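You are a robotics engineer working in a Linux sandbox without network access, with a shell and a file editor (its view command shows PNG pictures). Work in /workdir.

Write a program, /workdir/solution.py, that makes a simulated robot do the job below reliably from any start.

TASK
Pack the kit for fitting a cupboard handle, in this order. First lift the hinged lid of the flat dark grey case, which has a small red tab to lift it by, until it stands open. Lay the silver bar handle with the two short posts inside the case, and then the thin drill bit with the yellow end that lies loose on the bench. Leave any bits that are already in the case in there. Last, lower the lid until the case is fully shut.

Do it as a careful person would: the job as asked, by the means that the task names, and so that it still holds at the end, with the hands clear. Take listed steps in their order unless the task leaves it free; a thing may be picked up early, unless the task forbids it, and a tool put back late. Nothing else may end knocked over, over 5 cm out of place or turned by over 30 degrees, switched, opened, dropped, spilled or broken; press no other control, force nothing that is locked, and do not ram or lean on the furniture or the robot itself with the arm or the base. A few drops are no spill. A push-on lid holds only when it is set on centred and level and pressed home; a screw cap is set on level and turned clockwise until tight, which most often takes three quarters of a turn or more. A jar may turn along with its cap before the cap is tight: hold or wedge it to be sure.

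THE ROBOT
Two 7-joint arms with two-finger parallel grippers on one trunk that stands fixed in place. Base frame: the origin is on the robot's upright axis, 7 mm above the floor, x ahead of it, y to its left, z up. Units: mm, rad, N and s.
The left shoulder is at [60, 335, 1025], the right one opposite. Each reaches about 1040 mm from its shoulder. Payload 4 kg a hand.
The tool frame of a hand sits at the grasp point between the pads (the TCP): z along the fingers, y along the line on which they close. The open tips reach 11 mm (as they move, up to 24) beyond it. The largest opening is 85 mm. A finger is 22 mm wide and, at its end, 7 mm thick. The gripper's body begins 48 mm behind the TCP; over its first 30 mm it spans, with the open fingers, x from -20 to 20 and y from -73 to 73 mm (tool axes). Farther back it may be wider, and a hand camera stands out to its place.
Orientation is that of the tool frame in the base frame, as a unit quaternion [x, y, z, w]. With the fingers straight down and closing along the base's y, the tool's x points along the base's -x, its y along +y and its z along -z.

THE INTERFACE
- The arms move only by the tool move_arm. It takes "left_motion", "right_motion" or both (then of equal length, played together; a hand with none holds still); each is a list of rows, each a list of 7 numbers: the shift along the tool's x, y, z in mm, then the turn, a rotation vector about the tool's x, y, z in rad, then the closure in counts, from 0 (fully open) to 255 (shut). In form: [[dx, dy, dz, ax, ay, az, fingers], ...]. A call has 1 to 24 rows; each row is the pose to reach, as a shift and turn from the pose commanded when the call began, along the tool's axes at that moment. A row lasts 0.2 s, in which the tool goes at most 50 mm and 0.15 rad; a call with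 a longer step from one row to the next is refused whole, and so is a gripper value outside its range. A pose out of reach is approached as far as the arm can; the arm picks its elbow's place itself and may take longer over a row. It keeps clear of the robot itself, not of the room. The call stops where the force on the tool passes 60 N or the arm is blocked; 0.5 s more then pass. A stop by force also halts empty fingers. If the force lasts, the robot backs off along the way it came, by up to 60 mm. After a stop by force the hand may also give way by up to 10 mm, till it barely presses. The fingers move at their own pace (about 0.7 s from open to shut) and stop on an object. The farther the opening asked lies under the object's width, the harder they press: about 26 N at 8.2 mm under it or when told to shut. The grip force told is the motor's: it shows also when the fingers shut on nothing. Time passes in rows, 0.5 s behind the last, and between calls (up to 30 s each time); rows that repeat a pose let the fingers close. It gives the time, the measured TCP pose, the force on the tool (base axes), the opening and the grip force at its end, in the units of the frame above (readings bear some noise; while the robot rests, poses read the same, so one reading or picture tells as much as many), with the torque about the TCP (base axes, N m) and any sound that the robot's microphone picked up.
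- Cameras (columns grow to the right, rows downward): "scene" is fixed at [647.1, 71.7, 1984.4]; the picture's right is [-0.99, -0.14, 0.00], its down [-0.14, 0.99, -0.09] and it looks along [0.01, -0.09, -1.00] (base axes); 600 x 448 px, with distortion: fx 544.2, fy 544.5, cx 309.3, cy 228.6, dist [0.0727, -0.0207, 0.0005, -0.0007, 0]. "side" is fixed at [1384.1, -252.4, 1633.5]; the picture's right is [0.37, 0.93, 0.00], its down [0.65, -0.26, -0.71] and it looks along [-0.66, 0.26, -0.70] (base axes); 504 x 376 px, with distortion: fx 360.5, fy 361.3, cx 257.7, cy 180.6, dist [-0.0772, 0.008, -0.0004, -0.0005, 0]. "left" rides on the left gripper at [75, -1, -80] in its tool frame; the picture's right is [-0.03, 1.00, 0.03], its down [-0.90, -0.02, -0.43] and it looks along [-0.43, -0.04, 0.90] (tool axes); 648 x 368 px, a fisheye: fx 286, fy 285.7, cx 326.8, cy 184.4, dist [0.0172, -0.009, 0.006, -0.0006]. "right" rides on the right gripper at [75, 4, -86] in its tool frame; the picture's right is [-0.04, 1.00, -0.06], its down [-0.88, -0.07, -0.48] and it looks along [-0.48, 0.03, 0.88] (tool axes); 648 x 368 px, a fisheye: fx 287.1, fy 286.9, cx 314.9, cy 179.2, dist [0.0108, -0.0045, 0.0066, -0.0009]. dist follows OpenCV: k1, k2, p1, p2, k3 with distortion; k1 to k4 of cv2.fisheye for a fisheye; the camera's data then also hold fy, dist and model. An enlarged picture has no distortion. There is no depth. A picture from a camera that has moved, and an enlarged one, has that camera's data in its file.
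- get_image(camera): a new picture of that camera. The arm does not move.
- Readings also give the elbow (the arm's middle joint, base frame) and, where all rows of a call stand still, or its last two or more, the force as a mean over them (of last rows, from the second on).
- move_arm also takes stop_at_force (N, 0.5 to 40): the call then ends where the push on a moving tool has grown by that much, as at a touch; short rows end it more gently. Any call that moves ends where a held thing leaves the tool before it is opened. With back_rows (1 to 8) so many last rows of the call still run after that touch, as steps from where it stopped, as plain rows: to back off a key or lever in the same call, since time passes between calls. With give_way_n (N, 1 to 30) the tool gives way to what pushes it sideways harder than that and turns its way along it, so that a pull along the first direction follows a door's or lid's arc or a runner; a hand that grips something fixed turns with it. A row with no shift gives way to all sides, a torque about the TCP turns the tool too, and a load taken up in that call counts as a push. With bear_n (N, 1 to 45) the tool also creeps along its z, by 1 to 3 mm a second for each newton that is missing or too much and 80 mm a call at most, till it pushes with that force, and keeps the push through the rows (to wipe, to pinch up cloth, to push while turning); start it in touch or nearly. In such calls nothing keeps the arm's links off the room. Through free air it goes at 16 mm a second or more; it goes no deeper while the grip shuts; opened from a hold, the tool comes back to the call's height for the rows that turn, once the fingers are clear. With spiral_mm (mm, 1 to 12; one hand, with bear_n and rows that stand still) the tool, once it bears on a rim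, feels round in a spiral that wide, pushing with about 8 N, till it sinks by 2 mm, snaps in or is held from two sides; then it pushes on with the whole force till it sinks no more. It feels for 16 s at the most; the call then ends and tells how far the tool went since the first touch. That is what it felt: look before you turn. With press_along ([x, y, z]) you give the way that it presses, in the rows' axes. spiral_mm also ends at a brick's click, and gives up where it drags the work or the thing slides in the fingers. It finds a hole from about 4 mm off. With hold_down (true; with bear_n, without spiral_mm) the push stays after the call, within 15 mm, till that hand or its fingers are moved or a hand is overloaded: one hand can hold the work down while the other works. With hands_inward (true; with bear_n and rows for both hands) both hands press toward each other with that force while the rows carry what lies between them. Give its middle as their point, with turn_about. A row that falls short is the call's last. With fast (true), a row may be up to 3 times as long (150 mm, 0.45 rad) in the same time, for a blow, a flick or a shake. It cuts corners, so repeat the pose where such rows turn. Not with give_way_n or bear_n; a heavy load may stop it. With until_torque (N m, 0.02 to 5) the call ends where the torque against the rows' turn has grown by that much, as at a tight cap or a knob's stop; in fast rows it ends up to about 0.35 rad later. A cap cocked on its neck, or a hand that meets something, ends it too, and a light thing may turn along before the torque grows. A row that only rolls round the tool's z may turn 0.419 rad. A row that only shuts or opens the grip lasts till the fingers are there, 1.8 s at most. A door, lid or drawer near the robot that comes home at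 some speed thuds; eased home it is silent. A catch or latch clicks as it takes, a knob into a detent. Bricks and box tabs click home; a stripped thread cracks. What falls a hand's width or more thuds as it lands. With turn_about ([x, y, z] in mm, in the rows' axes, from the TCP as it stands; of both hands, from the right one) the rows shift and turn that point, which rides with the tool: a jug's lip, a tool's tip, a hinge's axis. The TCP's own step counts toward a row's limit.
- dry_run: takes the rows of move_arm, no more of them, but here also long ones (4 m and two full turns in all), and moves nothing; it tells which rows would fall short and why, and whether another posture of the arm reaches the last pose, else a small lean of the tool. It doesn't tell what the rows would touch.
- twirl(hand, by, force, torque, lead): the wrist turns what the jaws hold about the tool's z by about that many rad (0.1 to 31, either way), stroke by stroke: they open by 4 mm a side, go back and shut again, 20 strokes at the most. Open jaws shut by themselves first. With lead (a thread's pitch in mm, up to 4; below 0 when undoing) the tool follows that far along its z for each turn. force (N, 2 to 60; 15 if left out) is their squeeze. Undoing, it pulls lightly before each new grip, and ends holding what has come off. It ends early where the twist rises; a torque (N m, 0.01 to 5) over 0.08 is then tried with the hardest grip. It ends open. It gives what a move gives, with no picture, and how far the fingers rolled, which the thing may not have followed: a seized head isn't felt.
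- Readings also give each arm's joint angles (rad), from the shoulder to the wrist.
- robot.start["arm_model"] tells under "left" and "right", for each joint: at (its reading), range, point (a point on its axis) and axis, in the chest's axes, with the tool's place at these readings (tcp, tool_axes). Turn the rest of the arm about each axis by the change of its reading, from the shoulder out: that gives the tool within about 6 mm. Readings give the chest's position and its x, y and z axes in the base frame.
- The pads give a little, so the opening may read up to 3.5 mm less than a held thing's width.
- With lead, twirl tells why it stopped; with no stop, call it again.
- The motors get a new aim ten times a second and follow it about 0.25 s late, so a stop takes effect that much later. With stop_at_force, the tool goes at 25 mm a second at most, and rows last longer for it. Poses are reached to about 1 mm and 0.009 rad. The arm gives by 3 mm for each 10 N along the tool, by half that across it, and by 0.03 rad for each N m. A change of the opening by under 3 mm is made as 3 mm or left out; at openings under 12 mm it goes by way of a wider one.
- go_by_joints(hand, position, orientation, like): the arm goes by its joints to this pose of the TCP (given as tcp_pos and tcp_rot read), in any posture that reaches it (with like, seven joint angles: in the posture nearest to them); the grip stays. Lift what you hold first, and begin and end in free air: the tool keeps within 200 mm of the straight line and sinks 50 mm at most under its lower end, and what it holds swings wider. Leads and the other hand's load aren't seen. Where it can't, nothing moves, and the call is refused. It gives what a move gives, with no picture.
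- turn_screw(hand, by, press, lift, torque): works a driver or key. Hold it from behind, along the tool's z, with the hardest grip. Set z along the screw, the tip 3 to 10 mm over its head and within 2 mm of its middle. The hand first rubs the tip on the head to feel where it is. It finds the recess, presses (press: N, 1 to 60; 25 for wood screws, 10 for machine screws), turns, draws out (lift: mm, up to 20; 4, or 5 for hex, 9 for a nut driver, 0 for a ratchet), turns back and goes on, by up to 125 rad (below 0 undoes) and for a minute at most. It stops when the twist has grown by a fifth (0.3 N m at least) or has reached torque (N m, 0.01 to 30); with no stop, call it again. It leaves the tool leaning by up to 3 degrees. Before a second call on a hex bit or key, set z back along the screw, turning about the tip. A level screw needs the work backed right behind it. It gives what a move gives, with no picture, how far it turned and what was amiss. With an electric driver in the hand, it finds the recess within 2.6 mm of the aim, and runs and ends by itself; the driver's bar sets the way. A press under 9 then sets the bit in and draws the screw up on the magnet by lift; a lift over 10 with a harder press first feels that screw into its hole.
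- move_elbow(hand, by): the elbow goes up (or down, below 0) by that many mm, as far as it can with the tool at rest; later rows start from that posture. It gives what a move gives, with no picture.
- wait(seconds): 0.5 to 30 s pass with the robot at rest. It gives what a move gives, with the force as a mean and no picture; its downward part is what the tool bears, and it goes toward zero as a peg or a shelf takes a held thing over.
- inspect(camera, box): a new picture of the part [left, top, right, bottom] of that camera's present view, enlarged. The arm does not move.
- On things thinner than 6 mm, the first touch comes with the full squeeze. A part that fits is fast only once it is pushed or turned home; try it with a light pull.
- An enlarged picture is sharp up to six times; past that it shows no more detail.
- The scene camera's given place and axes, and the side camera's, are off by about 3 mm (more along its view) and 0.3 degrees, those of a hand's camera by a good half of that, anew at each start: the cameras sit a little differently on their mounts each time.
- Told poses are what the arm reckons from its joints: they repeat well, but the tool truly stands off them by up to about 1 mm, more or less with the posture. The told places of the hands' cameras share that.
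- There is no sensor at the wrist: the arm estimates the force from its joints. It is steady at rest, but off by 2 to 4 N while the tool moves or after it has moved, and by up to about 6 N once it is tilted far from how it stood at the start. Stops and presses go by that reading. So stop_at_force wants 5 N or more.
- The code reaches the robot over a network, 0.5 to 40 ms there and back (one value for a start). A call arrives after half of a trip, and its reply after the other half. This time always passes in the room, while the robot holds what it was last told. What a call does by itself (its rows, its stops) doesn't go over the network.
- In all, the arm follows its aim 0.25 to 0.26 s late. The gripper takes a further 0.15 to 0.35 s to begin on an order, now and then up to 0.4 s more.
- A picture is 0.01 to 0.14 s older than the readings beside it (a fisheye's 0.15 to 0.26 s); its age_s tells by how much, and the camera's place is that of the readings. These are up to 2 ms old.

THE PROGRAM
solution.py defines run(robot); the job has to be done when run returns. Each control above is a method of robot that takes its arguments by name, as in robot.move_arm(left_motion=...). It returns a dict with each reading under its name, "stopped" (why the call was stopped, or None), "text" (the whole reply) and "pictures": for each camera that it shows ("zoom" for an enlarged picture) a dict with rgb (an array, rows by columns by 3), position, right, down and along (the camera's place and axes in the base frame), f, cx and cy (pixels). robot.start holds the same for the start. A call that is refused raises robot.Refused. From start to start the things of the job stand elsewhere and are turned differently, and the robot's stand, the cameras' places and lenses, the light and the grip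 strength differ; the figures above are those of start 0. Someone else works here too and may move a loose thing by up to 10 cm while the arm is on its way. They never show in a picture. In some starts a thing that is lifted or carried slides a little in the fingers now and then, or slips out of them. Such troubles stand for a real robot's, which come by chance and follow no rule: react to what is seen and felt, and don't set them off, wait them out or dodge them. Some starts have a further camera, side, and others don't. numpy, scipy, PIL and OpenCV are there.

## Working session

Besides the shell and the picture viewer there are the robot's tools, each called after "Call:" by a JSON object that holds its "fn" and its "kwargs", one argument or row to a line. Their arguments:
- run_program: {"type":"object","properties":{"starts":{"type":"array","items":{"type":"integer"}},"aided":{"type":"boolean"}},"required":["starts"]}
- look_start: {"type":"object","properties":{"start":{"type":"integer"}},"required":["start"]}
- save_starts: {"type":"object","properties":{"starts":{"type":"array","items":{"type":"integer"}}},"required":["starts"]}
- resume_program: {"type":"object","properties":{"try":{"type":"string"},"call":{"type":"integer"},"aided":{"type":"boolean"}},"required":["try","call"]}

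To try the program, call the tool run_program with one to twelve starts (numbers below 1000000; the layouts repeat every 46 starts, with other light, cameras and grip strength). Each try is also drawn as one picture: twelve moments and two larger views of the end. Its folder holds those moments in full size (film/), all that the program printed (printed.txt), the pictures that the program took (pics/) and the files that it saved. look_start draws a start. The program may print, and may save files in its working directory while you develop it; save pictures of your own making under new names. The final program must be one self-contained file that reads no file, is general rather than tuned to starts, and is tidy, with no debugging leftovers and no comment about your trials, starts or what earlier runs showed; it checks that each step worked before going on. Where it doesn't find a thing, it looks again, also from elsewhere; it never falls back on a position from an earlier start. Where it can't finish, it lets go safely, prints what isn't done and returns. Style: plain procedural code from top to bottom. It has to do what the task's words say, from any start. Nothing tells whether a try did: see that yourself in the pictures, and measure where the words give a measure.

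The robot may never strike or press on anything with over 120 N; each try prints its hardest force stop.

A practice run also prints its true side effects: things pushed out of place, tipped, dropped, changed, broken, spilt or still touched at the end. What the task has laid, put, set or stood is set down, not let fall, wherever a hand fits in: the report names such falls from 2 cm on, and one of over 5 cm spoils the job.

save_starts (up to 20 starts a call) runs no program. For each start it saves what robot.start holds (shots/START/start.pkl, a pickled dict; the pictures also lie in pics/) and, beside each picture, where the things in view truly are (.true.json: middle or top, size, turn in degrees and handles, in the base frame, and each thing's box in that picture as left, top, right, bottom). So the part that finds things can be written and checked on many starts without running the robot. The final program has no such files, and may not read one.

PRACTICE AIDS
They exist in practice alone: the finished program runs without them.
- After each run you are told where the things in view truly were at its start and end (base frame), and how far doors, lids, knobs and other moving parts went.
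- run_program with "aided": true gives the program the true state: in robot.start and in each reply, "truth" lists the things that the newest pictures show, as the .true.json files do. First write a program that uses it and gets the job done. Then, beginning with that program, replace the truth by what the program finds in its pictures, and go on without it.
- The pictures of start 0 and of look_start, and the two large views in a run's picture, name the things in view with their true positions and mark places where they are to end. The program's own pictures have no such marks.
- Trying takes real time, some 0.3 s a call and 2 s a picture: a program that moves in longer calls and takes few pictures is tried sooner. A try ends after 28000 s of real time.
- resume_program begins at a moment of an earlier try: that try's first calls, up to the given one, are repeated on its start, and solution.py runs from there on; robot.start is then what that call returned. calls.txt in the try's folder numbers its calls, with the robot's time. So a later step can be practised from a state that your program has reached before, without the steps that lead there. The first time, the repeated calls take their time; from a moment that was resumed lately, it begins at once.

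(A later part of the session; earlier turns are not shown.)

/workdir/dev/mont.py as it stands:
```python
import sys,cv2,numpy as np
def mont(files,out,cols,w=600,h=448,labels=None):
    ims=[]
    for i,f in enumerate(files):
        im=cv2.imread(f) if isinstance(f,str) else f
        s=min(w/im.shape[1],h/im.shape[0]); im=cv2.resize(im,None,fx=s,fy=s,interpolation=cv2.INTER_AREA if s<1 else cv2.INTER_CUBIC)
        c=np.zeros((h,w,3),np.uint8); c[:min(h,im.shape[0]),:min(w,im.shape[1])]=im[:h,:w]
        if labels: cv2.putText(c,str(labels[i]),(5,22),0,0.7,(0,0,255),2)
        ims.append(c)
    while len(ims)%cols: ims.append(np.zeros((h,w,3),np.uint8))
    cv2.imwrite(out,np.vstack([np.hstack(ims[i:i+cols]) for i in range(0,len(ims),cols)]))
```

View /workdir/dev/m0.png

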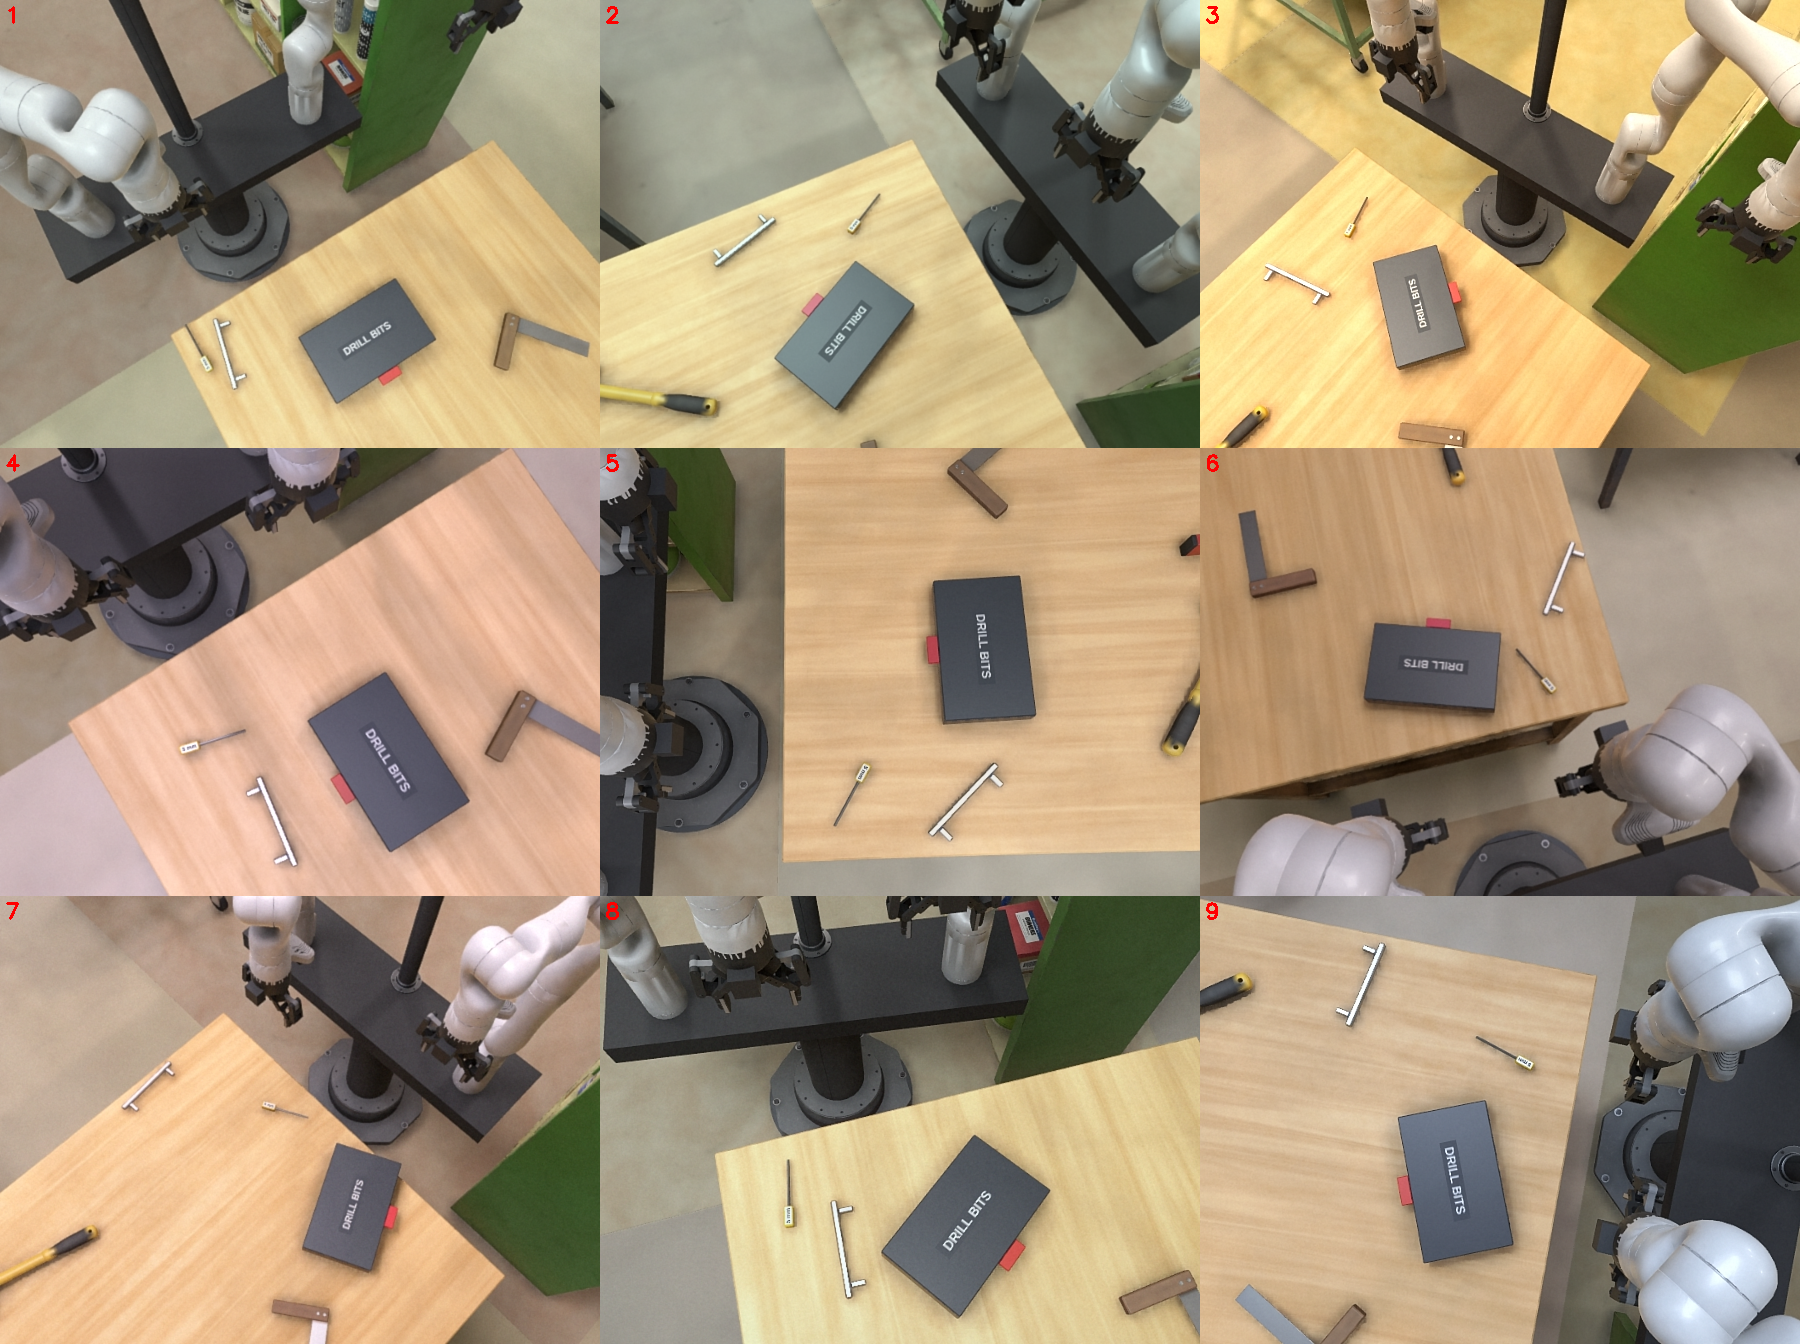

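View /workdir/dev/m1.png

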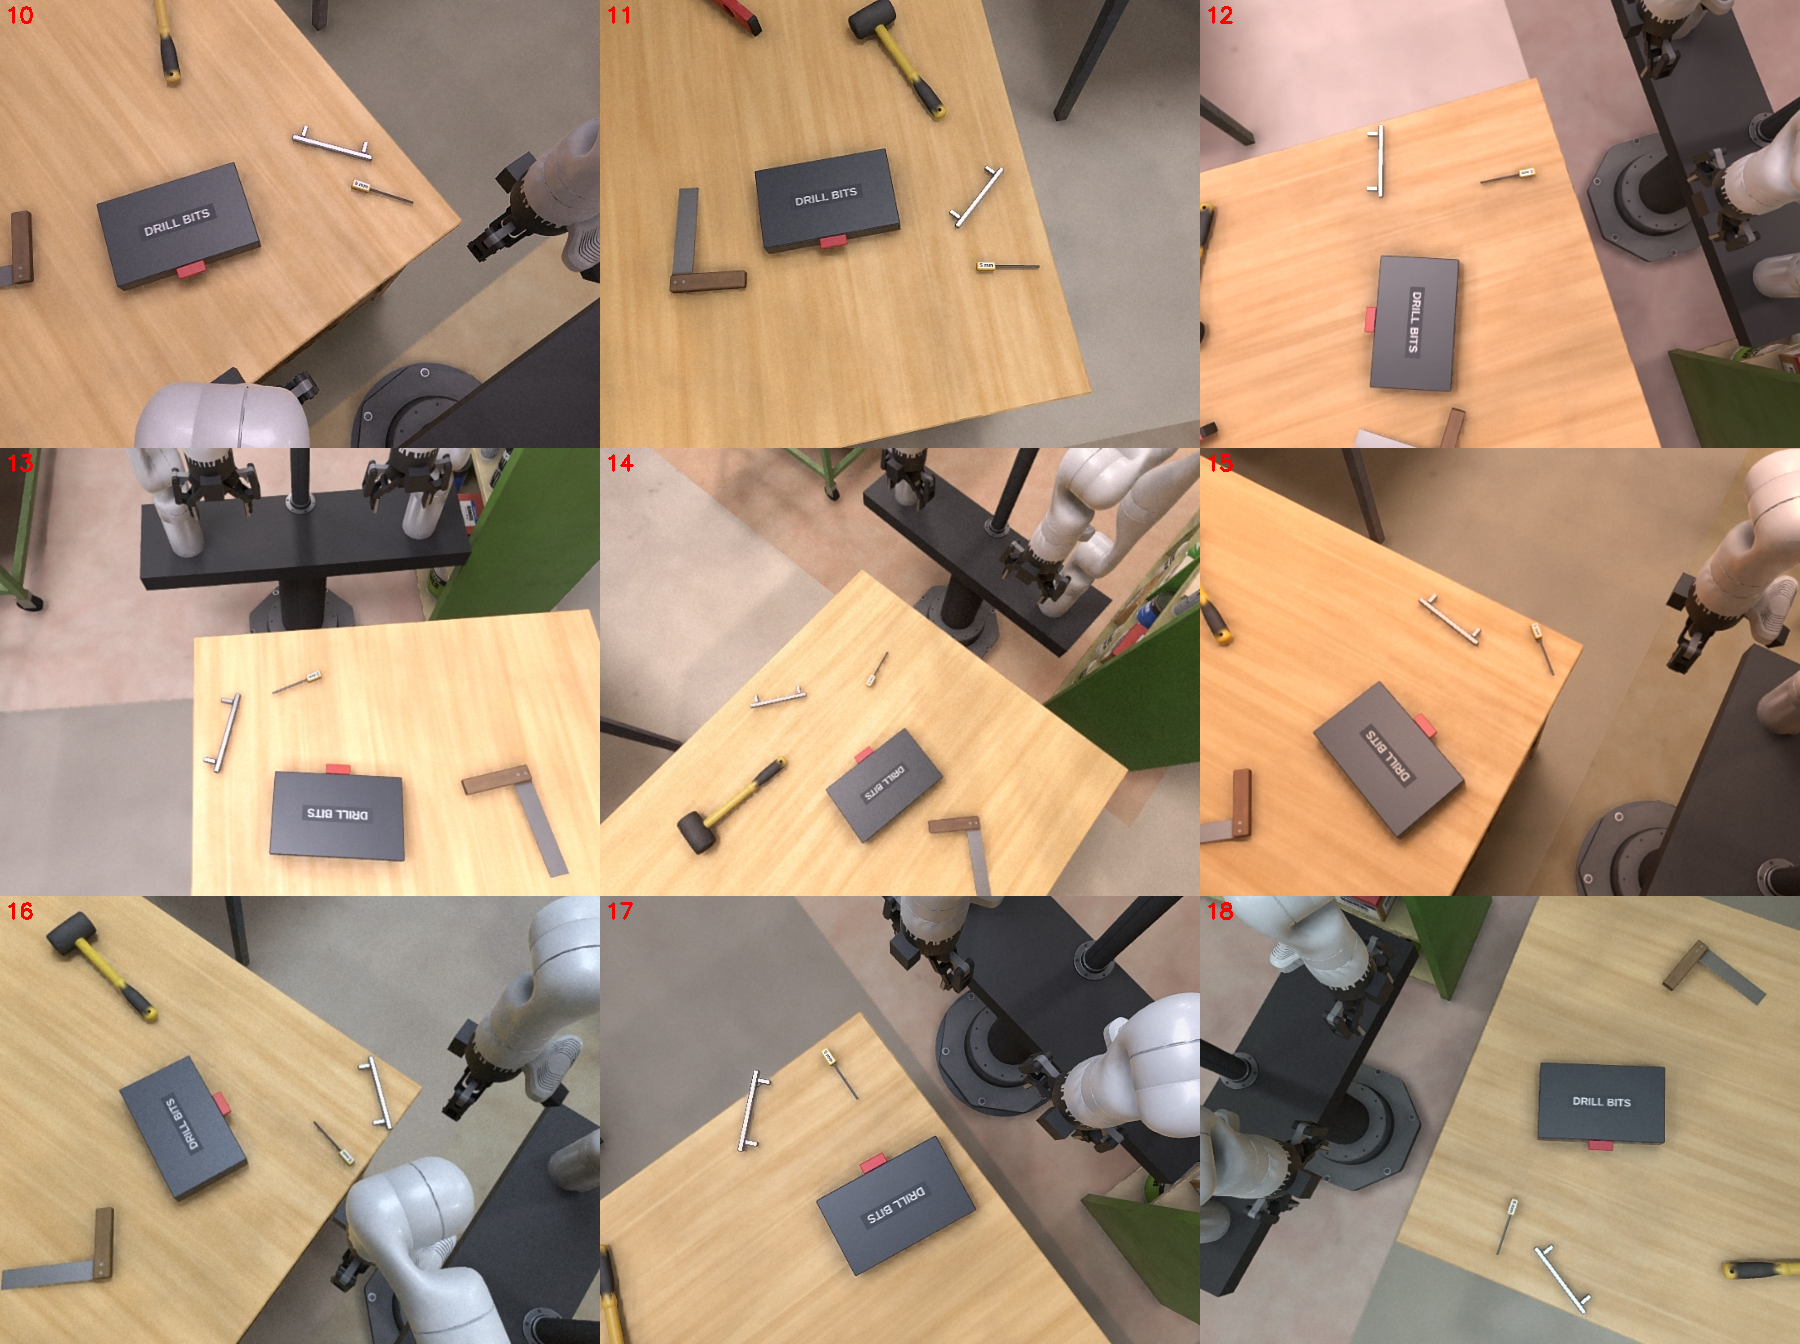

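Call:
{"fn": "save_starts", "kwargs": {
  "starts": [20,21,22,23,24,25,26,27,28,29,30,31,32,33,34,35,36,37,38,39]
}}

```text
shots/20: start.pkl, pics/000_scene.true.json, pics/000_right.true.json, pics/000_left.true.json, pics/000_side.true.json
shots/21: start.pkl, pics/000_scene.true.json, pics/000_right.true.json, pics/000_left.true.json, pics/000_side.true.json
shots/22: start.pkl, pics/000_scene.true.json, pics/000_right.true.json, pics/000_left.true.json, pics/000_side.true.json
shots/23: start.pkl, pics/000_scene.true.json, pics/000_right.true.json, pics/000_left.true.json, pics/000_side.true.json
shots/24: start.pkl, pics/000_scene.true.json, pics/000_right.true.json, pics/000_left.true.json, pics/000_side.true.json
shots/25: start.pkl, pics/000_scene.true.json, pics/000_right.true.json, pics/000_left.true.json, pics/000_side.true.json
shots/26: start.pkl, pics/000_scene.true.json, pics/000_right.true.json, pics/000_left.true.json, pics/000_side.true.json
shots/27: start.pkl, pics/000_scene.true.json, pics/000_right.true.json, pics/000_left.true.json, pics/000_side.true.json
shots/28: start.pkl, pics/000_scene.true.json, pics/000_right.true.json, pics/000_left.true.json, pics/000_side.true.json
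shots/29: start.pkl, pics/000_scene.true.json, pics/000_right.true.json, pics/000_left.true.json, pics/000_side.true.json
shots/30: start.pkl, pics/000_scene.true.json, pics/000_right.true.json, pics/000_left.true.json, pics/000_side.true.json
shots/31: start.pkl, pics/000_scene.true.json, pics/000_right.true.json, pics/000_left.true.json, pics/000_side.true.json
shots/32: start.pkl, pics/000_scene.true.json, pics/000_right.true.json, pics/000_left.true.json, pics/000_side.true.json
shots/33: start.pkl, pics/000_scene.true.json, pics/000_right.true.json, pics/000_left.true.json, pics/000_side.true.json
shots/34: start.pkl, pics/000_scene.true.json, pics/000_right.true.json, pics/000_left.true.json, pics/000_side.true.json
shots/35: start.pkl, pics/000_scene.true.json, pics/000_right.true.json, pics/000_left.true.json, pics/000_side.true.json
shots/36: start.pkl, pics/000_scene.true.json, pics/000_right.true.json, pics/000_left.true.json, pics/000_side.true.json
shots/37: start.pkl, pics/000_scene.true.json, pics/000_right.true.json, pics/000_left.true.json, pics/000_side.true.json
shots/38: start.pkl, pics/000_scene.true.json, pics/000_right.true.json, pics/000_left.true.json, pics/000_side.true.json
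shots/39: start.pkl, pics/000_scene.true.json, pics/000_right.true.json, pics/000_left.true.json, pics/000_side.true.json
```

Call:
{"fn": "save_starts", "kwargs": {
  "starts": [40,41,42,43,44,45,46,47,48,49,50,51,52,53,54,55,56,57,58,59]
}}

```text
shots/40: start.pkl, pics/000_scene.true.json, pics/000_right.true.json, pics/000_left.true.json, pics/000_side.true.json
shots/41: start.pkl, pics/000_scene.true.json, pics/000_right.true.json, pics/000_left.true.json, pics/000_side.true.json
shots/42: start.pkl, pics/000_scene.true.json, pics/000_right.true.json, pics/000_left.true.json, pics/000_side.true.json
shots/43: start.pkl, pics/000_scene.true.json, pics/000_right.true.json, pics/000_left.true.json, pics/000_side.true.json
shots/44: start.pkl, pics/000_scene.true.json, pics/000_right.true.json, pics/000_left.true.json, pics/000_side.true.json
shots/45: start.pkl, pics/000_scene.true.json, pics/000_right.true.json, pics/000_left.true.json, pics/000_side.true.json
shots/46: start.pkl, pics/000_scene.true.json, pics/000_right.true.json, pics/000_left.true.json, pics/000_side.true.json
shots/47: start.pkl, pics/000_scene.true.json, pics/000_right.true.json, pics/000_left.true.json, pics/000_side.true.json
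shots/48: start.pkl, pics/000_scene.true.json, pics/000_right.true.json, pics/000_left.true.json, pics/000_side.true.json
shots/49: start.pkl, pics/000_scene.true.json, pics/000_right.true.json, pics/000_left.true.json, pics/000_side.true.json
shots/50: start.pkl, pics/000_scene.true.json, pics/000_right.true.json, pics/000_left.true.json, pics/000_side.true.json
shots/51: start.pkl, pics/000_scene.true.json, pics/000_right.true.json, pics/000_left.true.json, pics/000_side.true.json
shots/52: start.pkl, pics/000_scene.true.json, pics/000_right.true.json, pics/000_left.true.json, pics/000_side.true.json
shots/53: start.pkl, pics/000_scene.true.json, pics/000_right.true.json, pics/000_left.true.json, pics/000_side.true.json
shots/54: start.pkl, pics/000_scene.true.json, pics/000_right.true.json, pics/000_left.true.json, pics/000_side.true.json
shots/55: start.pkl, pics/000_scene.true.json, pics/000_right.true.json, pics/000_left.true.json, pics/000_side.true.json
shots/56: start.pkl, pics/000_scene.true.json, pics/000_right.true.json, pics/000_left.true.json, pics/000_side.true.json
shots/57: start.pkl, pics/000_scene.true.json, pics/000_right.true.json, pics/000_left.true.json, pics/000_side.true.json
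shots/58: start.pkl, pics/000_scene.true.json, pics/000_right.true.json, pics/000_left.true.json, pics/000_side.true.json
shots/59: start.pkl, pics/000_scene.true.json, pics/000_right.true.json, pics/000_left.true.json, pics/000_side.true.json
```

```bash
cd /workdir && cat > dev/summ.py <<'E'
import json,glob,pickle,os,sys
import numpy as np
def truth(s):
    th={}
    for f in sorted(glob.glob(f'/workdir/shots/{s}/pics/*.true.json')):
        for t in json.load(open(f))['things']: th[t['name']]=t
    return th
if __name__=='__main__':
  names=set()
  for s in sorted(int(x) for x in os.listdir('/workdir/shots')):
    th=truth(s); names|=set(th)
    d=pickle.load(open(f'/workdir/shots/{s}/start.pkl','rb'))
    l=th['bit case lid']; v=np.subtract(l['handles'][0],l['centre'])
    h=th.get('bar handle');b=th.get('drill bit')
    f=lambda t:('%4d %4d yaw %4d L%3d'%(*t['centre'][:2],t['yaw'],t['size'][0])+(' TILT' if t['tilt'] else '')) if t else None
    print('%2d'%s, 'side' in d['pictures'] and 'S' or '-', 'lid %4d %4d %4d'%tuple(l['centre']),'tabdir %4d'%np.degrees(np.arctan2(v[1],v[0])),'now',l['now'],'| H',f(h),'| B',f(b))
  print(names)
E
python3 dev/summ.py
```

```text
 0 S lid  854  122  883 tabdir -140 now -0.0 | H  973 -231 yaw   44 L163 | B  762 -238 yaw   76 L120
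 1 S lid  698   96  885 tabdir    0 now -0.0 | H  558 -177 yaw  -12 L163 | B  512 -236 yaw -179 L120
 2 S lid  770   91  886 tabdir  -68 now -0.0 | H  867 -223 yaw -168 L168 | B  596 -131 yaw -156 L120
 3 S lid  673  110  895 tabdir  141 now -0.0 | H  803 -175 yaw  -81 L183 | B  576 -168 yaw -165 L120
 4 S lid  747  216  882 tabdir  -87 now -0.0 | H  744  -12 yaw  174 L165 | B  569  -30 yaw   78 L120
 5 S lid  806   60  881 tabdir -178 now -0.0 | H  767 -214 yaw -137 L170 | B  562 -188 yaw -121 L120
 6 S lid  647   54  884 tabdir  -21 now -0.0 | H  761 -267 yaw  142 L183 | B  586 -144 yaw   23 L120
 7 S lid  577  354  891 tabdir  115 now -0.0 | H  709 -214 yaw    4 L168 | B  515   71 yaw  118 L120
 8 S lid  658  216  885 tabdir   43 now -0.0 | H  666   13 yaw    4 L165 | B  559  -80 yaw  177 L120
 9 S lid  589  168  897 tabdir   24 now -0.0 | H  847 -148 yaw  -99 L168 | B  555  -81 yaw  -16 L120
10 S lid  716  255  887 tabdir  163 now -0.0 | H  697  -77 yaw -141 L160 | B  561  -93 yaw -143 L120
11 S lid  900  217  890 tabdir -177 now -0.0 | H  877  -73 yaw  -46 L158 | B  722 -110 yaw  -99 L120
12 S lid  857  186  900 tabdir  -20 now -0.0 | H  848 -168 yaw -106 L161 | B  585  -50 yaw   -5 L120
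13 S lid  856   -9  892 tabdir  171 now -0.0 | H  653 -238 yaw  163 L184 | B  559  -64 yaw  -72 L120
14 S lid  875  324  890 tabdir  -98 now -0.0 | H  910  -60 yaw  146 L160 | B  656   90 yaw -165 L120
15 S lid  718  166  880 tabdir -110 now -0.0 | H  763 -154 yaw  168 L163 | B  562 -180 yaw  137 L120
16 S lid  770  127  895 tabdir -113 now -0.0 | H  499 -175 yaw  -42 L173 | B  505  -33 yaw  -12 L120
17 S lid  619   82  881 tabdir -104 now -0.0 | H  700 -238 yaw   36 L165 | B  526 -178 yaw   82 L120
18 S lid  734  269  896 tabdir  -66 now -0.0 | H  817  -82 yaw  -26 L162 | B  667  -46 yaw  -82 L120
19 S lid  780  218  891 tabdir -169 now -0.0 | H  743 -132 yaw   44 L182 | B  516  -88 yaw  -95 L120
20 S lid  600  361  891 tabdir   10 now -0.0 | H  625 -137 yaw   17 L180 | B  540   64 yaw   89 L120
21 S lid  657  136  885 tabdir    9 now -0.0 | H  713 -125 yaw -144 L183 | B  501 -113 yaw -124 L120
22 S lid  779  170  894 tabdir -174 now -0.0 | H  791 -134 yaw  -15 L180 | B  611 -174 yaw  106 L120
23 S lid  756  226  886 tabdir  157 now -0.0 | H  668  -83 yaw  152 L172 | B  524  -95 yaw -136 L120
24 S lid  663 -699  890 tabdir  159 now -0.0 | H  505 -930 yaw  -36 L164 | B  350 -758 yaw  178 L120
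25 S lid  543  354  883 tabdir -178 now -0.0 | H  844  -75 yaw -109 L165 | B  494  167 yaw -179 L120
26 S lid  551  269  889 tabdir   89 now -0.0 | H  840 -131 yaw  -66 L175 | B  492 -135 yaw  124 L120
27 S lid  870  118  889 tabdir   14 now -0.0 | H  692 -107 yaw   89 L184 | B  541 -115 yaw   85 L120
28 S lid  771  306  895 tabdir   77 now -0.0 | H  876 -103 yaw  -46 L163 | B  698  -17 yaw   81 L120
29 S lid  664  275  893 tabdir -158 now -0.0 | H  797   23 yaw  -16 L169 | B  593  -16 yaw  135 L120
30 S lid  755  169  886 tabdir  156 now -0.0 | H  651 -319 yaw -105 L183 | B  456   53 yaw  -29 L120
31 S lid  847  133  883 tabdir   14 now -0.0 | H  715 -161 yaw -166 L177 | B  518 -152 yaw  173 L120
32 S lid  735   94  899 tabdir -100 now -0.0 | H  715 -172 yaw   88 L177 | B  544  -98 yaw  138 L120
33 S lid  778  185  887 tabdir -165 now -0.0 | H  857 -104 yaw    5 L157 | B  573 -152 yaw  145 L120
34 S lid  815  216  884 tabdir   42 now -0.0 | H  823  -89 yaw -153 L175 | B  675  -72 yaw   87 L120
35 S lid  847  276  889 tabdir -169 now -0.0 | H  643 -105 yaw  -91 L174 | B  474  -54 yaw  -78 L120
36 S lid  630  143  885 tabdir   77 now -0.0 | H  716 -129 yaw   78 L175 | B  526 -137 yaw -150 L120
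37 S lid  597  -21  888 tabdir  117 now -0.0 | H  659 -303 yaw  -40 L177 | B  530 -282 yaw   76 L120
38 S lid  775  171  891 tabdir   66 now -0.0 | H  746 -135 yaw -104 L166 | B  746    7 yaw  -36 L120
39 S lid  540  408  890 tabdir -106 now -0.0 | H  770   84 yaw  -87 L158 | B  565 -158 yaw    4 L120
40 S lid  510  839  891 tabdir   69 now -0.0 | H  595  487 yaw  -85 L182 | B  329  425 yaw  -57 L120
41 S lid  733   97  890 tabdir    0 now -0.0 | H  746 -188 yaw  -59 L182 | B  603 -169 yaw -129 L120
42 S lid  822    1  889 tabdir  -39 now -0.0 | H  767 -221 yaw    7 L183 | B  609 -227 yaw  100 L120
43 S lid  901  109  883 tabdir  -50 now -0.0 | H  791 -224 yaw  109 L173 | B  688  -45 yaw  172 L120
44 S lid  592  284  891 tabdir  -81 now -0.0 | H  781  -37 yaw  178 L175 | B  599  -98 yaw   -8 L120
45 S lid  602  388  894 tabdir -154 now -0.0 | H  739 -125 yaw  111 L177 | B  571   -8 yaw  109 L120
46 S lid  854  122  883 tabdir -140 now -0.0 | H  972 -232 yaw   44 L163 | B  762 -238 yaw   76 L120
47 S lid  698   96  885 tabdir    0 now -0.0 | H  558 -177 yaw  -12 L163 | B  512 -236 yaw -179 L120
48 S lid  770   91  886 tabdir  -68 now -0.0 | H  867 -223 yaw -168 L168 | B  596 -131 yaw -156 L120
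49 S lid  673  110  895 tabdir  141 now -0.0 | H  803 -175 yaw  -81 L183 | B  576 -168 yaw -165 L120
50 S lid  746  216  882 tabdir  -86 now -0.0 | H  744  -11 yaw  174 L165 | B  569  -30 yaw   78 L120
51 S lid  806   60  881 tabdir -178 now -0.0 | H  767 -214 yaw -137 L170 | B  562 -188 yaw -121 L120
52 S lid  647   54  884 tabdir  -21 now -0.0 | H  761 -267 yaw  142 L183 | B  586 -144 yaw   23 L120
53 S lid  577  354  891 tabdir  115 now -0.0 | H  709 -214 yaw    4 L168 | B  515   71 yaw  118 L120
54 S lid  658  216  885 tabdir   43 now -0.0 | H  666   13 yaw    4 L165 | B  559  -80 yaw  177 L120
55 S lid  589  168  897 tabdir   24 now -0.0 | H  847 -148 yaw  -99 L168 | B  555  -81 yaw  -16 L120
56 S lid  716  255  887 tabdir  163 now -0.0 | H  697  -77 yaw -141 L160 | B  561  -93 yaw -143 L120
57 S lid  900  217  890 tabdir -177 now -0.0 | H  877  -73 yaw  -46 L158 | B  722 -110 yaw  -99 L120
58 S lid  857  186  900 tabdir  -20 now -0.0 | H  848 -168 yaw -106 L161 | B  585  -50 yaw   -5 L120
59 S lid  856   -9  892 tabdir  171 now -0.0 | H  653 -238 yaw  163 L184 | B  559  -64 yaw  -72 L120
{'drill bit', 'bar handle', 'bit case lid', 'bit case', 'sealant cartridge', 'spray can', 'screw box'}
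```

```bash
cd /workdir/dev && python3 -c "
from mont import mont
fs=[f'../shots/{s}/pics/000_{c}.png' for s in (24,40) for c in ('scene','side','left')]+[f'../shots/{s}/pics/000_scene.png' for s in (25,30,39)]
mont(fs,'m0.png',3,labels=[24,24,24,40,40,40,25,30,39])
import pickle
for s in (24,40,25,30,39,1,2,3,4):
    d=pickle.load(open(f'../shots/{s}/start.pkl','rb'))
    print(s,[d[k] for k in ('left_tcp_pos','left_tcp_rot','left_joint angles','right_tcp_pos','right_tcp_rot','right_joint angles','chest position')])
"
```

```text
24 [[458.5, -32.3, 1178.3], [0.0, 1.0, 0.0, 0.001], [0.733, 0.635, -0.007, 0.531, 0.005, 1.976, 2.405], [263.8, -376.4, 1225.6], [0.0, 1.0, 0.0, 0.0], [-1.21, -0.278, -0.595, 1.447, -0.164, 1.922, -2.567], [-0.1, 0.0, 1024.8]]
40 [[373.6, 498.7, 1179.6], [0.0, 1.0, 0.0, 0.0], [0.237, 0.122, 0.873, 1.339, -0.094, 1.723, -2.525], [375.9, 2.8, 1241.3], [0.0, 1.0, 0.001, 0.001], [0.812, 0.442, 0.005, 0.649, -0.002, 2.049, 2.334], [-0.0, -0.2, 1024.8]]
25 [[360.2, 406.3, 1170.6], [0.001, 1.0, 0.0, 0.0], [-0.244, -0.005, 0.009, 1.466, 0.0, 1.682, -2.887], [459.5, -24.7, 1170.7], [0.002, 1.0, -0.001, 0.002], [0.585, 0.501, -0.15, 0.798, 0.077, 1.845, 2.443], [0.0, 0.1, 1024.7]]
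30 [[315.0, 205.3, 1204.0], [0.0, 1.0, 0.0, 0.0], [0.627, -0.059, 0.162, 1.41, 0.009, 1.789, 2.679], [354.0, -127.3, 1216.6], [0.0, 1.0, 0.0, 0.0], [0.511, 0.133, -0.108, 1.168, 0.014, 1.841, 2.525], [0.2, 0.1, 1024.8]]
39 [[355.0, 411.2, 1204.8], [0.0, 1.0, 0.0, 0.0], [-0.138, -0.005, 0.134, 1.356, 0.0, 1.791, -2.869], [374.7, 38.9, 1178.1], [0.0, 1.0, 0.001, 0.0], [0.864, 0.445, 0.003, 0.857, -0.002, 1.838, 2.279], [-0.2, 0.1, 1024.7]]
1 [[317.1, 567.2, 1173.0], [0.0, 1.0, -0.001, 0.0], [-0.278, 0.087, 0.538, 1.372, -0.047, 1.696, -2.334], [357.5, -116.3, 1173.5], [0.0, 1.0, 0.0, 0.0], [0.599, 0.131, -0.024, 1.309, 0.003, 1.702, 2.52], [0.1, -0.1, 1024.7]]
2 [[348.9, 141.2, 1221.8], [0.0, 1.0, 0.0, 0.0], [0.473, 0.106, -0.12, 1.182, 0.014, 1.854, 2.552], [338.3, -165.1, 1174.9], [0.0, 1.0, 0.0, 0.001], [0.339, 0.033, -0.202, 1.415, 0.007, 1.693, 2.602], [-0.0, -0.0, 1024.8]]
3 [[307.3, 578.0, 1183.0], [0.0, 1.0, 0.0, 0.0], [-0.431, 0.089, 0.412, 1.332, -0.037, 1.728, -2.307], [357.8, -115.8, 1183.6], [0.0, 1.0, 0.0, 0.0], [0.586, 0.136, -0.042, 1.271, 0.005, 1.735, 2.515], [-0.1, 0.0, 1024.6]]
4 [[385.1, 251.1, 1170.0], [0.001, 1.0, 0.0, 0.001], [-0.112, 0.066, -0.377, 1.4, 0.024, 1.679, 2.88], [372.2, -54.5, 1169.7], [0.0, 1.0, 0.0, 0.0], [0.73, 0.253, 0.012, 1.166, -0.003, 1.721, 2.424], [0.2, 0.0, 1024.6]]
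```

View /workdir/dev/m0.png

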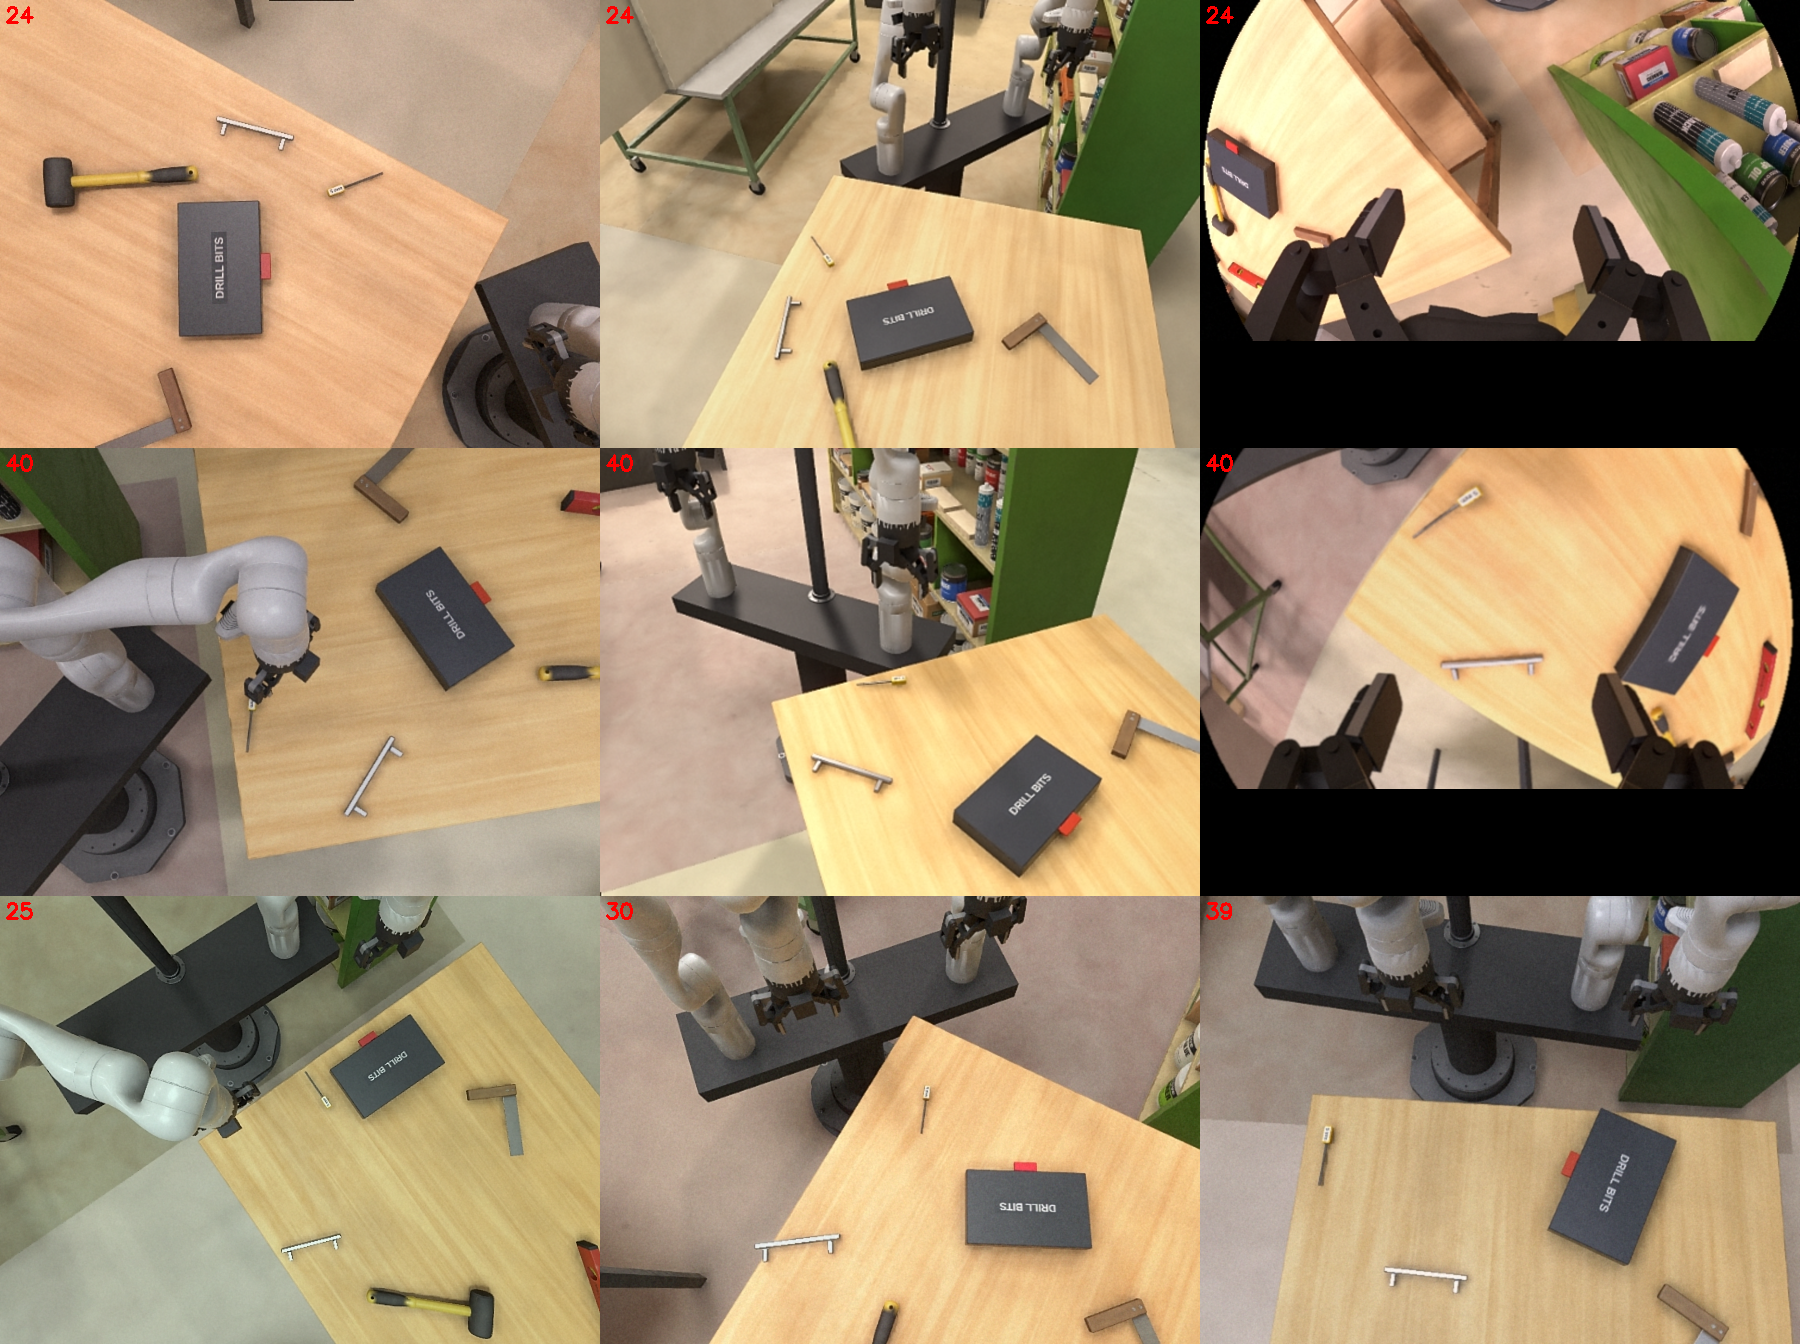

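```bash
cd /workdir && cat > dev/base.py <<'E'
import numpy as np, cv2, pickle
from scipy.spatial.transform import Rotation as Rot, Slerp
UP=np.array([0,0,1.])
def unit(v):
    v=np.asarray(v,float); return v/np.linalg.norm(v)
S={}
def pose(h):
    r=S['r']; return np.array(r[h+'_tcp_pos'],float),Rot.from_quat(r[h+'_tcp_rot']).as_matrix()
def upd(r):
    S['r']={**S.get('r',{}),**r}
    return r
def counts(mm): return float(np.clip(round((85-mm)/85*255),0,255))
def follow(robot,h,poses,grip=None,step=40,turn=0.13,hold=0,**kw):
    if grip is not None: S[h+'g']=grip
    g=S.get(h+'g',0)
    p,R=S.get(h+'cmd') or pose(h)
    path=[]
    for q,Q in poses:
        rv=Rot.from_matrix(R.T@Q).as_rotvec()
        n=max(1,int(np.ceil(max(np.linalg.norm(q-p)/step,np.linalg.norm(rv)/turn))))
        for i in range(1,n+1): path.append((p+(q-p)*i/n,R@Rot.from_rotvec(rv*i/n).as_matrix()))
        p,R=q,Q
    path+=[path[-1]]*hold
    for k in range(0,len(path),24):
        p0,R0=S.get(h+'cmd') or pose(h)
        rows=[[*map(float,R0.T@(q-p0)),*map(float,Rot.from_matrix(R0.T@Q).as_rotvec()),g] for q,Q in path[k:k+24]]
        r=upd(robot.move_arm(**{h+'_motion':rows},**kw))
        S[h+'cmd']=path[k:k+24][-1]
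        if r['stopped']:
            print('STOPPED',r['stopped']); S[h+'cmd']=None; break
    return r
def frame(z,y):
    z=unit(z); y=unit(y-z*(z@y)); return np.column_stack([np.cross(y,z),y,z])
def things(r):
    t=r['truth']
    if isinstance(t,dict): t=t['things']
    return {x['name']:x for x in t}
def rep(h,tag=''):
    r=S['r']; c=S.get(h+'cmd')
    print(tag,'t',r['time_s'],'pos',r[h+'_tcp_pos'],'err',None if c is None else np.round(pose(h)[0]-c[0],1),'F',r[h+'_force'],'T',r[h+'_ft_torque'],'open',r[h+'_opening'],r[h+'_finger_force'],'q',r[h+'_joint angles'])
E
cat > dev/e1.py <<'E'
def run(robot):
    S.clear(); upd(robot.start)
    T=things(robot.start)
    for n in ('bit case lid','bar handle','drill bit'):
        print(T[n])
    sc=robot.start['pictures']['scene']
    for n in ('bit case lid','bar handle','drill bit'):
        d=np.array(T[n]['centre'])-sc['position']; u=sc['cx']+sc['f']*(d@sc['right'])/(d@sc['along']); v=sc['cy']+sc['f']*(d@sc['down'])/(d@sc['along'])
        w=110 if 'lid' in n else 60
        r=robot.inspect(camera='scene',box=[int(max(0,u-w)),int(max(0,v-w*.75)),int(min(600,u+w)),int(min(448,v+w*.75))])
        print({k:(v if k!='rgb' else v.shape) for k,v in r['pictures']['zoom'].items()}, list(r.keys()))
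    print(r['text'])
    L=T['bit case lid']; piv=np.array(L['pivot']); tab=np.array(L['handles'][0])
    f=unit((tab-piv)*[1,1,0]); ax=np.cross(f,UP)
    h='left'
    p,R=pose(h); q7=S['r'][h+'_joint angles'][6]
    r=follow(robot,h,[(p,R@Rot.from_rotvec([0,0,-q7*k/3]).as_matrix()) for k in (1,2,3)],turn=0.4); rep(h)
    print(r['text'],list(r['pictures']))
    p,R=pose(h)
    t=np.radians(30)
    G=frame(-UP*np.cos(t)-f*np.sin(t),ax if R[:,1]@ax>0 else -ax)
    g=tab+f*10+UP*4
    follow(robot,h,[(g-G[:,2]*150,G)],grip=counts(70)); rep(h); robot.get_image(camera=h)
    follow(robot,h,[(g-G[:,2]*50,G)]); rep(h); robot.get_image(camera=h)
    r=robot.inspect(camera=h,box=[220,120,430,300]); print({k:(v if k!='rgb' else v.shape) for k,v in r['pictures']['zoom'].items()})
    follow(robot,h,[(g,G)],stop_at_force=8); rep(h)
    r=follow(robot,h,[(g,G)],grip=counts(40)); rep(h); robot.get_image(camera=h)
    for a in (3,8,15,30,45):
        Q=Rot.from_rotvec(ax*np.radians(a)).as_matrix(); Q2=Rot.from_rotvec(ax*np.radians(a*0.2)).as_matrix()
        c=piv+Q@(tab-piv)
        r=follow(robot,h,[(c+Q2@(g-tab),Q2@G)],step=6,hold=3); rep(h,a); print([l for l in r['text'].split('\n') if not l.startswith(('left_','right_','chest','time'))])
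        t=things(robot.get_image(camera='side')); print(t.get('bit case lid'),t.get('bit case'))
    follow(robot,h,[S[h+'cmd']],grip=0); rep(h)
    r=robot.wait(seconds=2); print(r['text'])
    print(things(robot.get_image(camera='side')))
E
cat dev/base.py dev/e1.py > solution.py
```

```text
(no output)
```

Call:
{"fn": "run_program", "kwargs": {
  "starts": [5],
  "aided": true
}}

```text
start 5: the program ran to its end; ended at 25 s after 25 calls; force stops 0; side effects: bit case was pushed out of place; picture: runs/004_start5/film.png
truly, at the start (base frame, mm): bit case lid middle [806.0, 60.0, 881.0], turned to -0.0 degrees (shut 0.0, open 100.0); bar handle middle [767.0, -214.0, 848.0], turned -137.0 degrees; bit case top [808.0, 60.0, 846.0], turned -89.0 degrees; drill bit middle [562.0, -188.0, 850.0], turned -121.0 degrees
truly, at the end (base frame, mm): bit case lid middle [746.0, 59.0, 881.0], turned to -0.0 degrees (shut 0.0, open 100.0); bar handle middle [767.0, -214.0, 848.0], turned -137.0 degrees; bit case top [747.0, 59.0, 846.0], turned -89.0 degrees; drill bit middle [562.0, -188.0, 850.0], turned -121.0 degrees; bit case middle [747.0, 59.0, 860.0], turned -89.0 degrees; try square middle [893.0, 445.0, 847.0], turned 41.0 degrees
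truly, parts that move: bit case lid turns from 0 (shut) to 100 (open) degrees: -0 at the start, -0 to 0.1 on the way, -0 at the end
bit case', 'centre': [804.0, 60.0, 901.0], 'size': [260.0, 160.0, 36.0], 'yaw': -89.0, 'tilt': 34, 'foot_top_z': [842.0, 960.0]}
45 t 21.5 pos [754.3, 59.7, 1011.1] err [-0.3  0.8  0.1] F [-0.4, 0.1, -3.3] T [0.08, 0.16, 0.19] open 49.7 36.3 q [0.546, 0.902, 0.375, 0.644, -0.162, 1.281, -0.365]
["left joints allow a turn about the tool's z of: [3.665, -2.793]"]
{'name': 'bit case lid', 'centre': [819.0, 61.0, 932.0], 'handles': [[770.0, 60.0, 1008.0]], 'moves': 'turns', 'axis': [-0.02, 1.0, 0.0], 'pivot': [867.0, 62.0, 865.0], 'now': 0.0, 'shut_open': [0.0, 100.0]} {'name': 'bit case', 'centre': [801.0, 60.0, 918.0], 'size': [260.0, 160.0, 36.0], 'yaw': -89.0, 'tilt': 57, 'foot_top_z': [842.0, 995.0]}
 t 22.8 pos [754.6, 59.6, 1010.8] err [ 0.   0.7 -0.2] F [0.0, 0.1, -1.0] T [-0.06, -0.15, 0.1] open 85.2 0.0 q [0.546, 0.904, 0.375, 0.641, -0.162, 1.281, -0.365]
time_s: 25.4
left_tcp_pos: [754.5, 59.6, 1010.7]
left_tcp_rot: [0.983, 0.012, 0.184, -0.003]
left_force: [-0.1, 0.0, -0.9]
left_mean force: [-0.05, 0.04, -0.89]
left_ft_torque: [-0.05, -0.14, 0.11]
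left_opening: 85.2
left_finger_force: 0.0
left_joint angles: [0.546, 0.904, 0.375, 0.641, -0.162, 1.281, -0.365]
left_elbow: [347.0, 163.0, 1282.9]
right_tcp_pos: [349.8, -136.0, 1169.6]
right_tcp_rot: [0.0, 1.0, 0.001, -0.001]
right_force: [0.6, 0.6, -0.1]
right_mean force: [0.65, 0.57, -0.21]
right_ft_torque: [0.16, 0.07, 0.07]
right_opening: 85.2
right_finger_force: 0.0
right_joint angles: [0.555, 0.089, -0.035, 1.37, 0.002, 1.684, 2.553]
right_elbow: [94.0, -315.0, 1444.0]
chest position: [-0.0, -0.1, 1024.7]
chest axes: [[1.0, 0.0, 0.0], [0.0, 1.0, 0.0], [0.0, 0.0, 1.0]]
{'bit case lid': {'name': 'bit case lid', 'centre': [746.0, 59.0, 881.0], 'handles': [[655.0, 57.0, 882.0]], 'moves': 'turns', 'axis': [-0.02, 1.0, 0.0], 'pivot': [828.0, 61.0, 886.0], 'now': -0.0, 'shut_open': [0.0, 100.0]}, 'bar handle': {'name': 'bar handle', 'centre': [767.0, -214.0, 848.0], 'size': [170.0, 38.0, 12.0], 'yaw': -137.0, 'tilt': 0, 'foot_top_z': [842.0, 854.0]}, 'bit case': {'name': 'bit case', 'centre': [747.0, 59.0, 860.0], 'size': [260.0, 160.0, 36.0], 'yaw': -89.0, 'tilt': 0, 'foot_top_z': [842.0, 878.0]}, 'drill bit': {'name': 'drill bit', 'centre': [562.0, -188.0, 850.0], 'size': [120.0, 16.0, 16.0], 'yaw': -121.0, 'tilt': 0, 'foot_top_z': [842.0, 858.0]}, 'try square': {'name': 'try square', 'centre': [893.0, 445.0, 847.0], 'size': [212.0, 138.0, 18.0], 'yaw': 41.0, 'tilt': 3, 'foot_top_z': [834.0, 861.0]}}
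```

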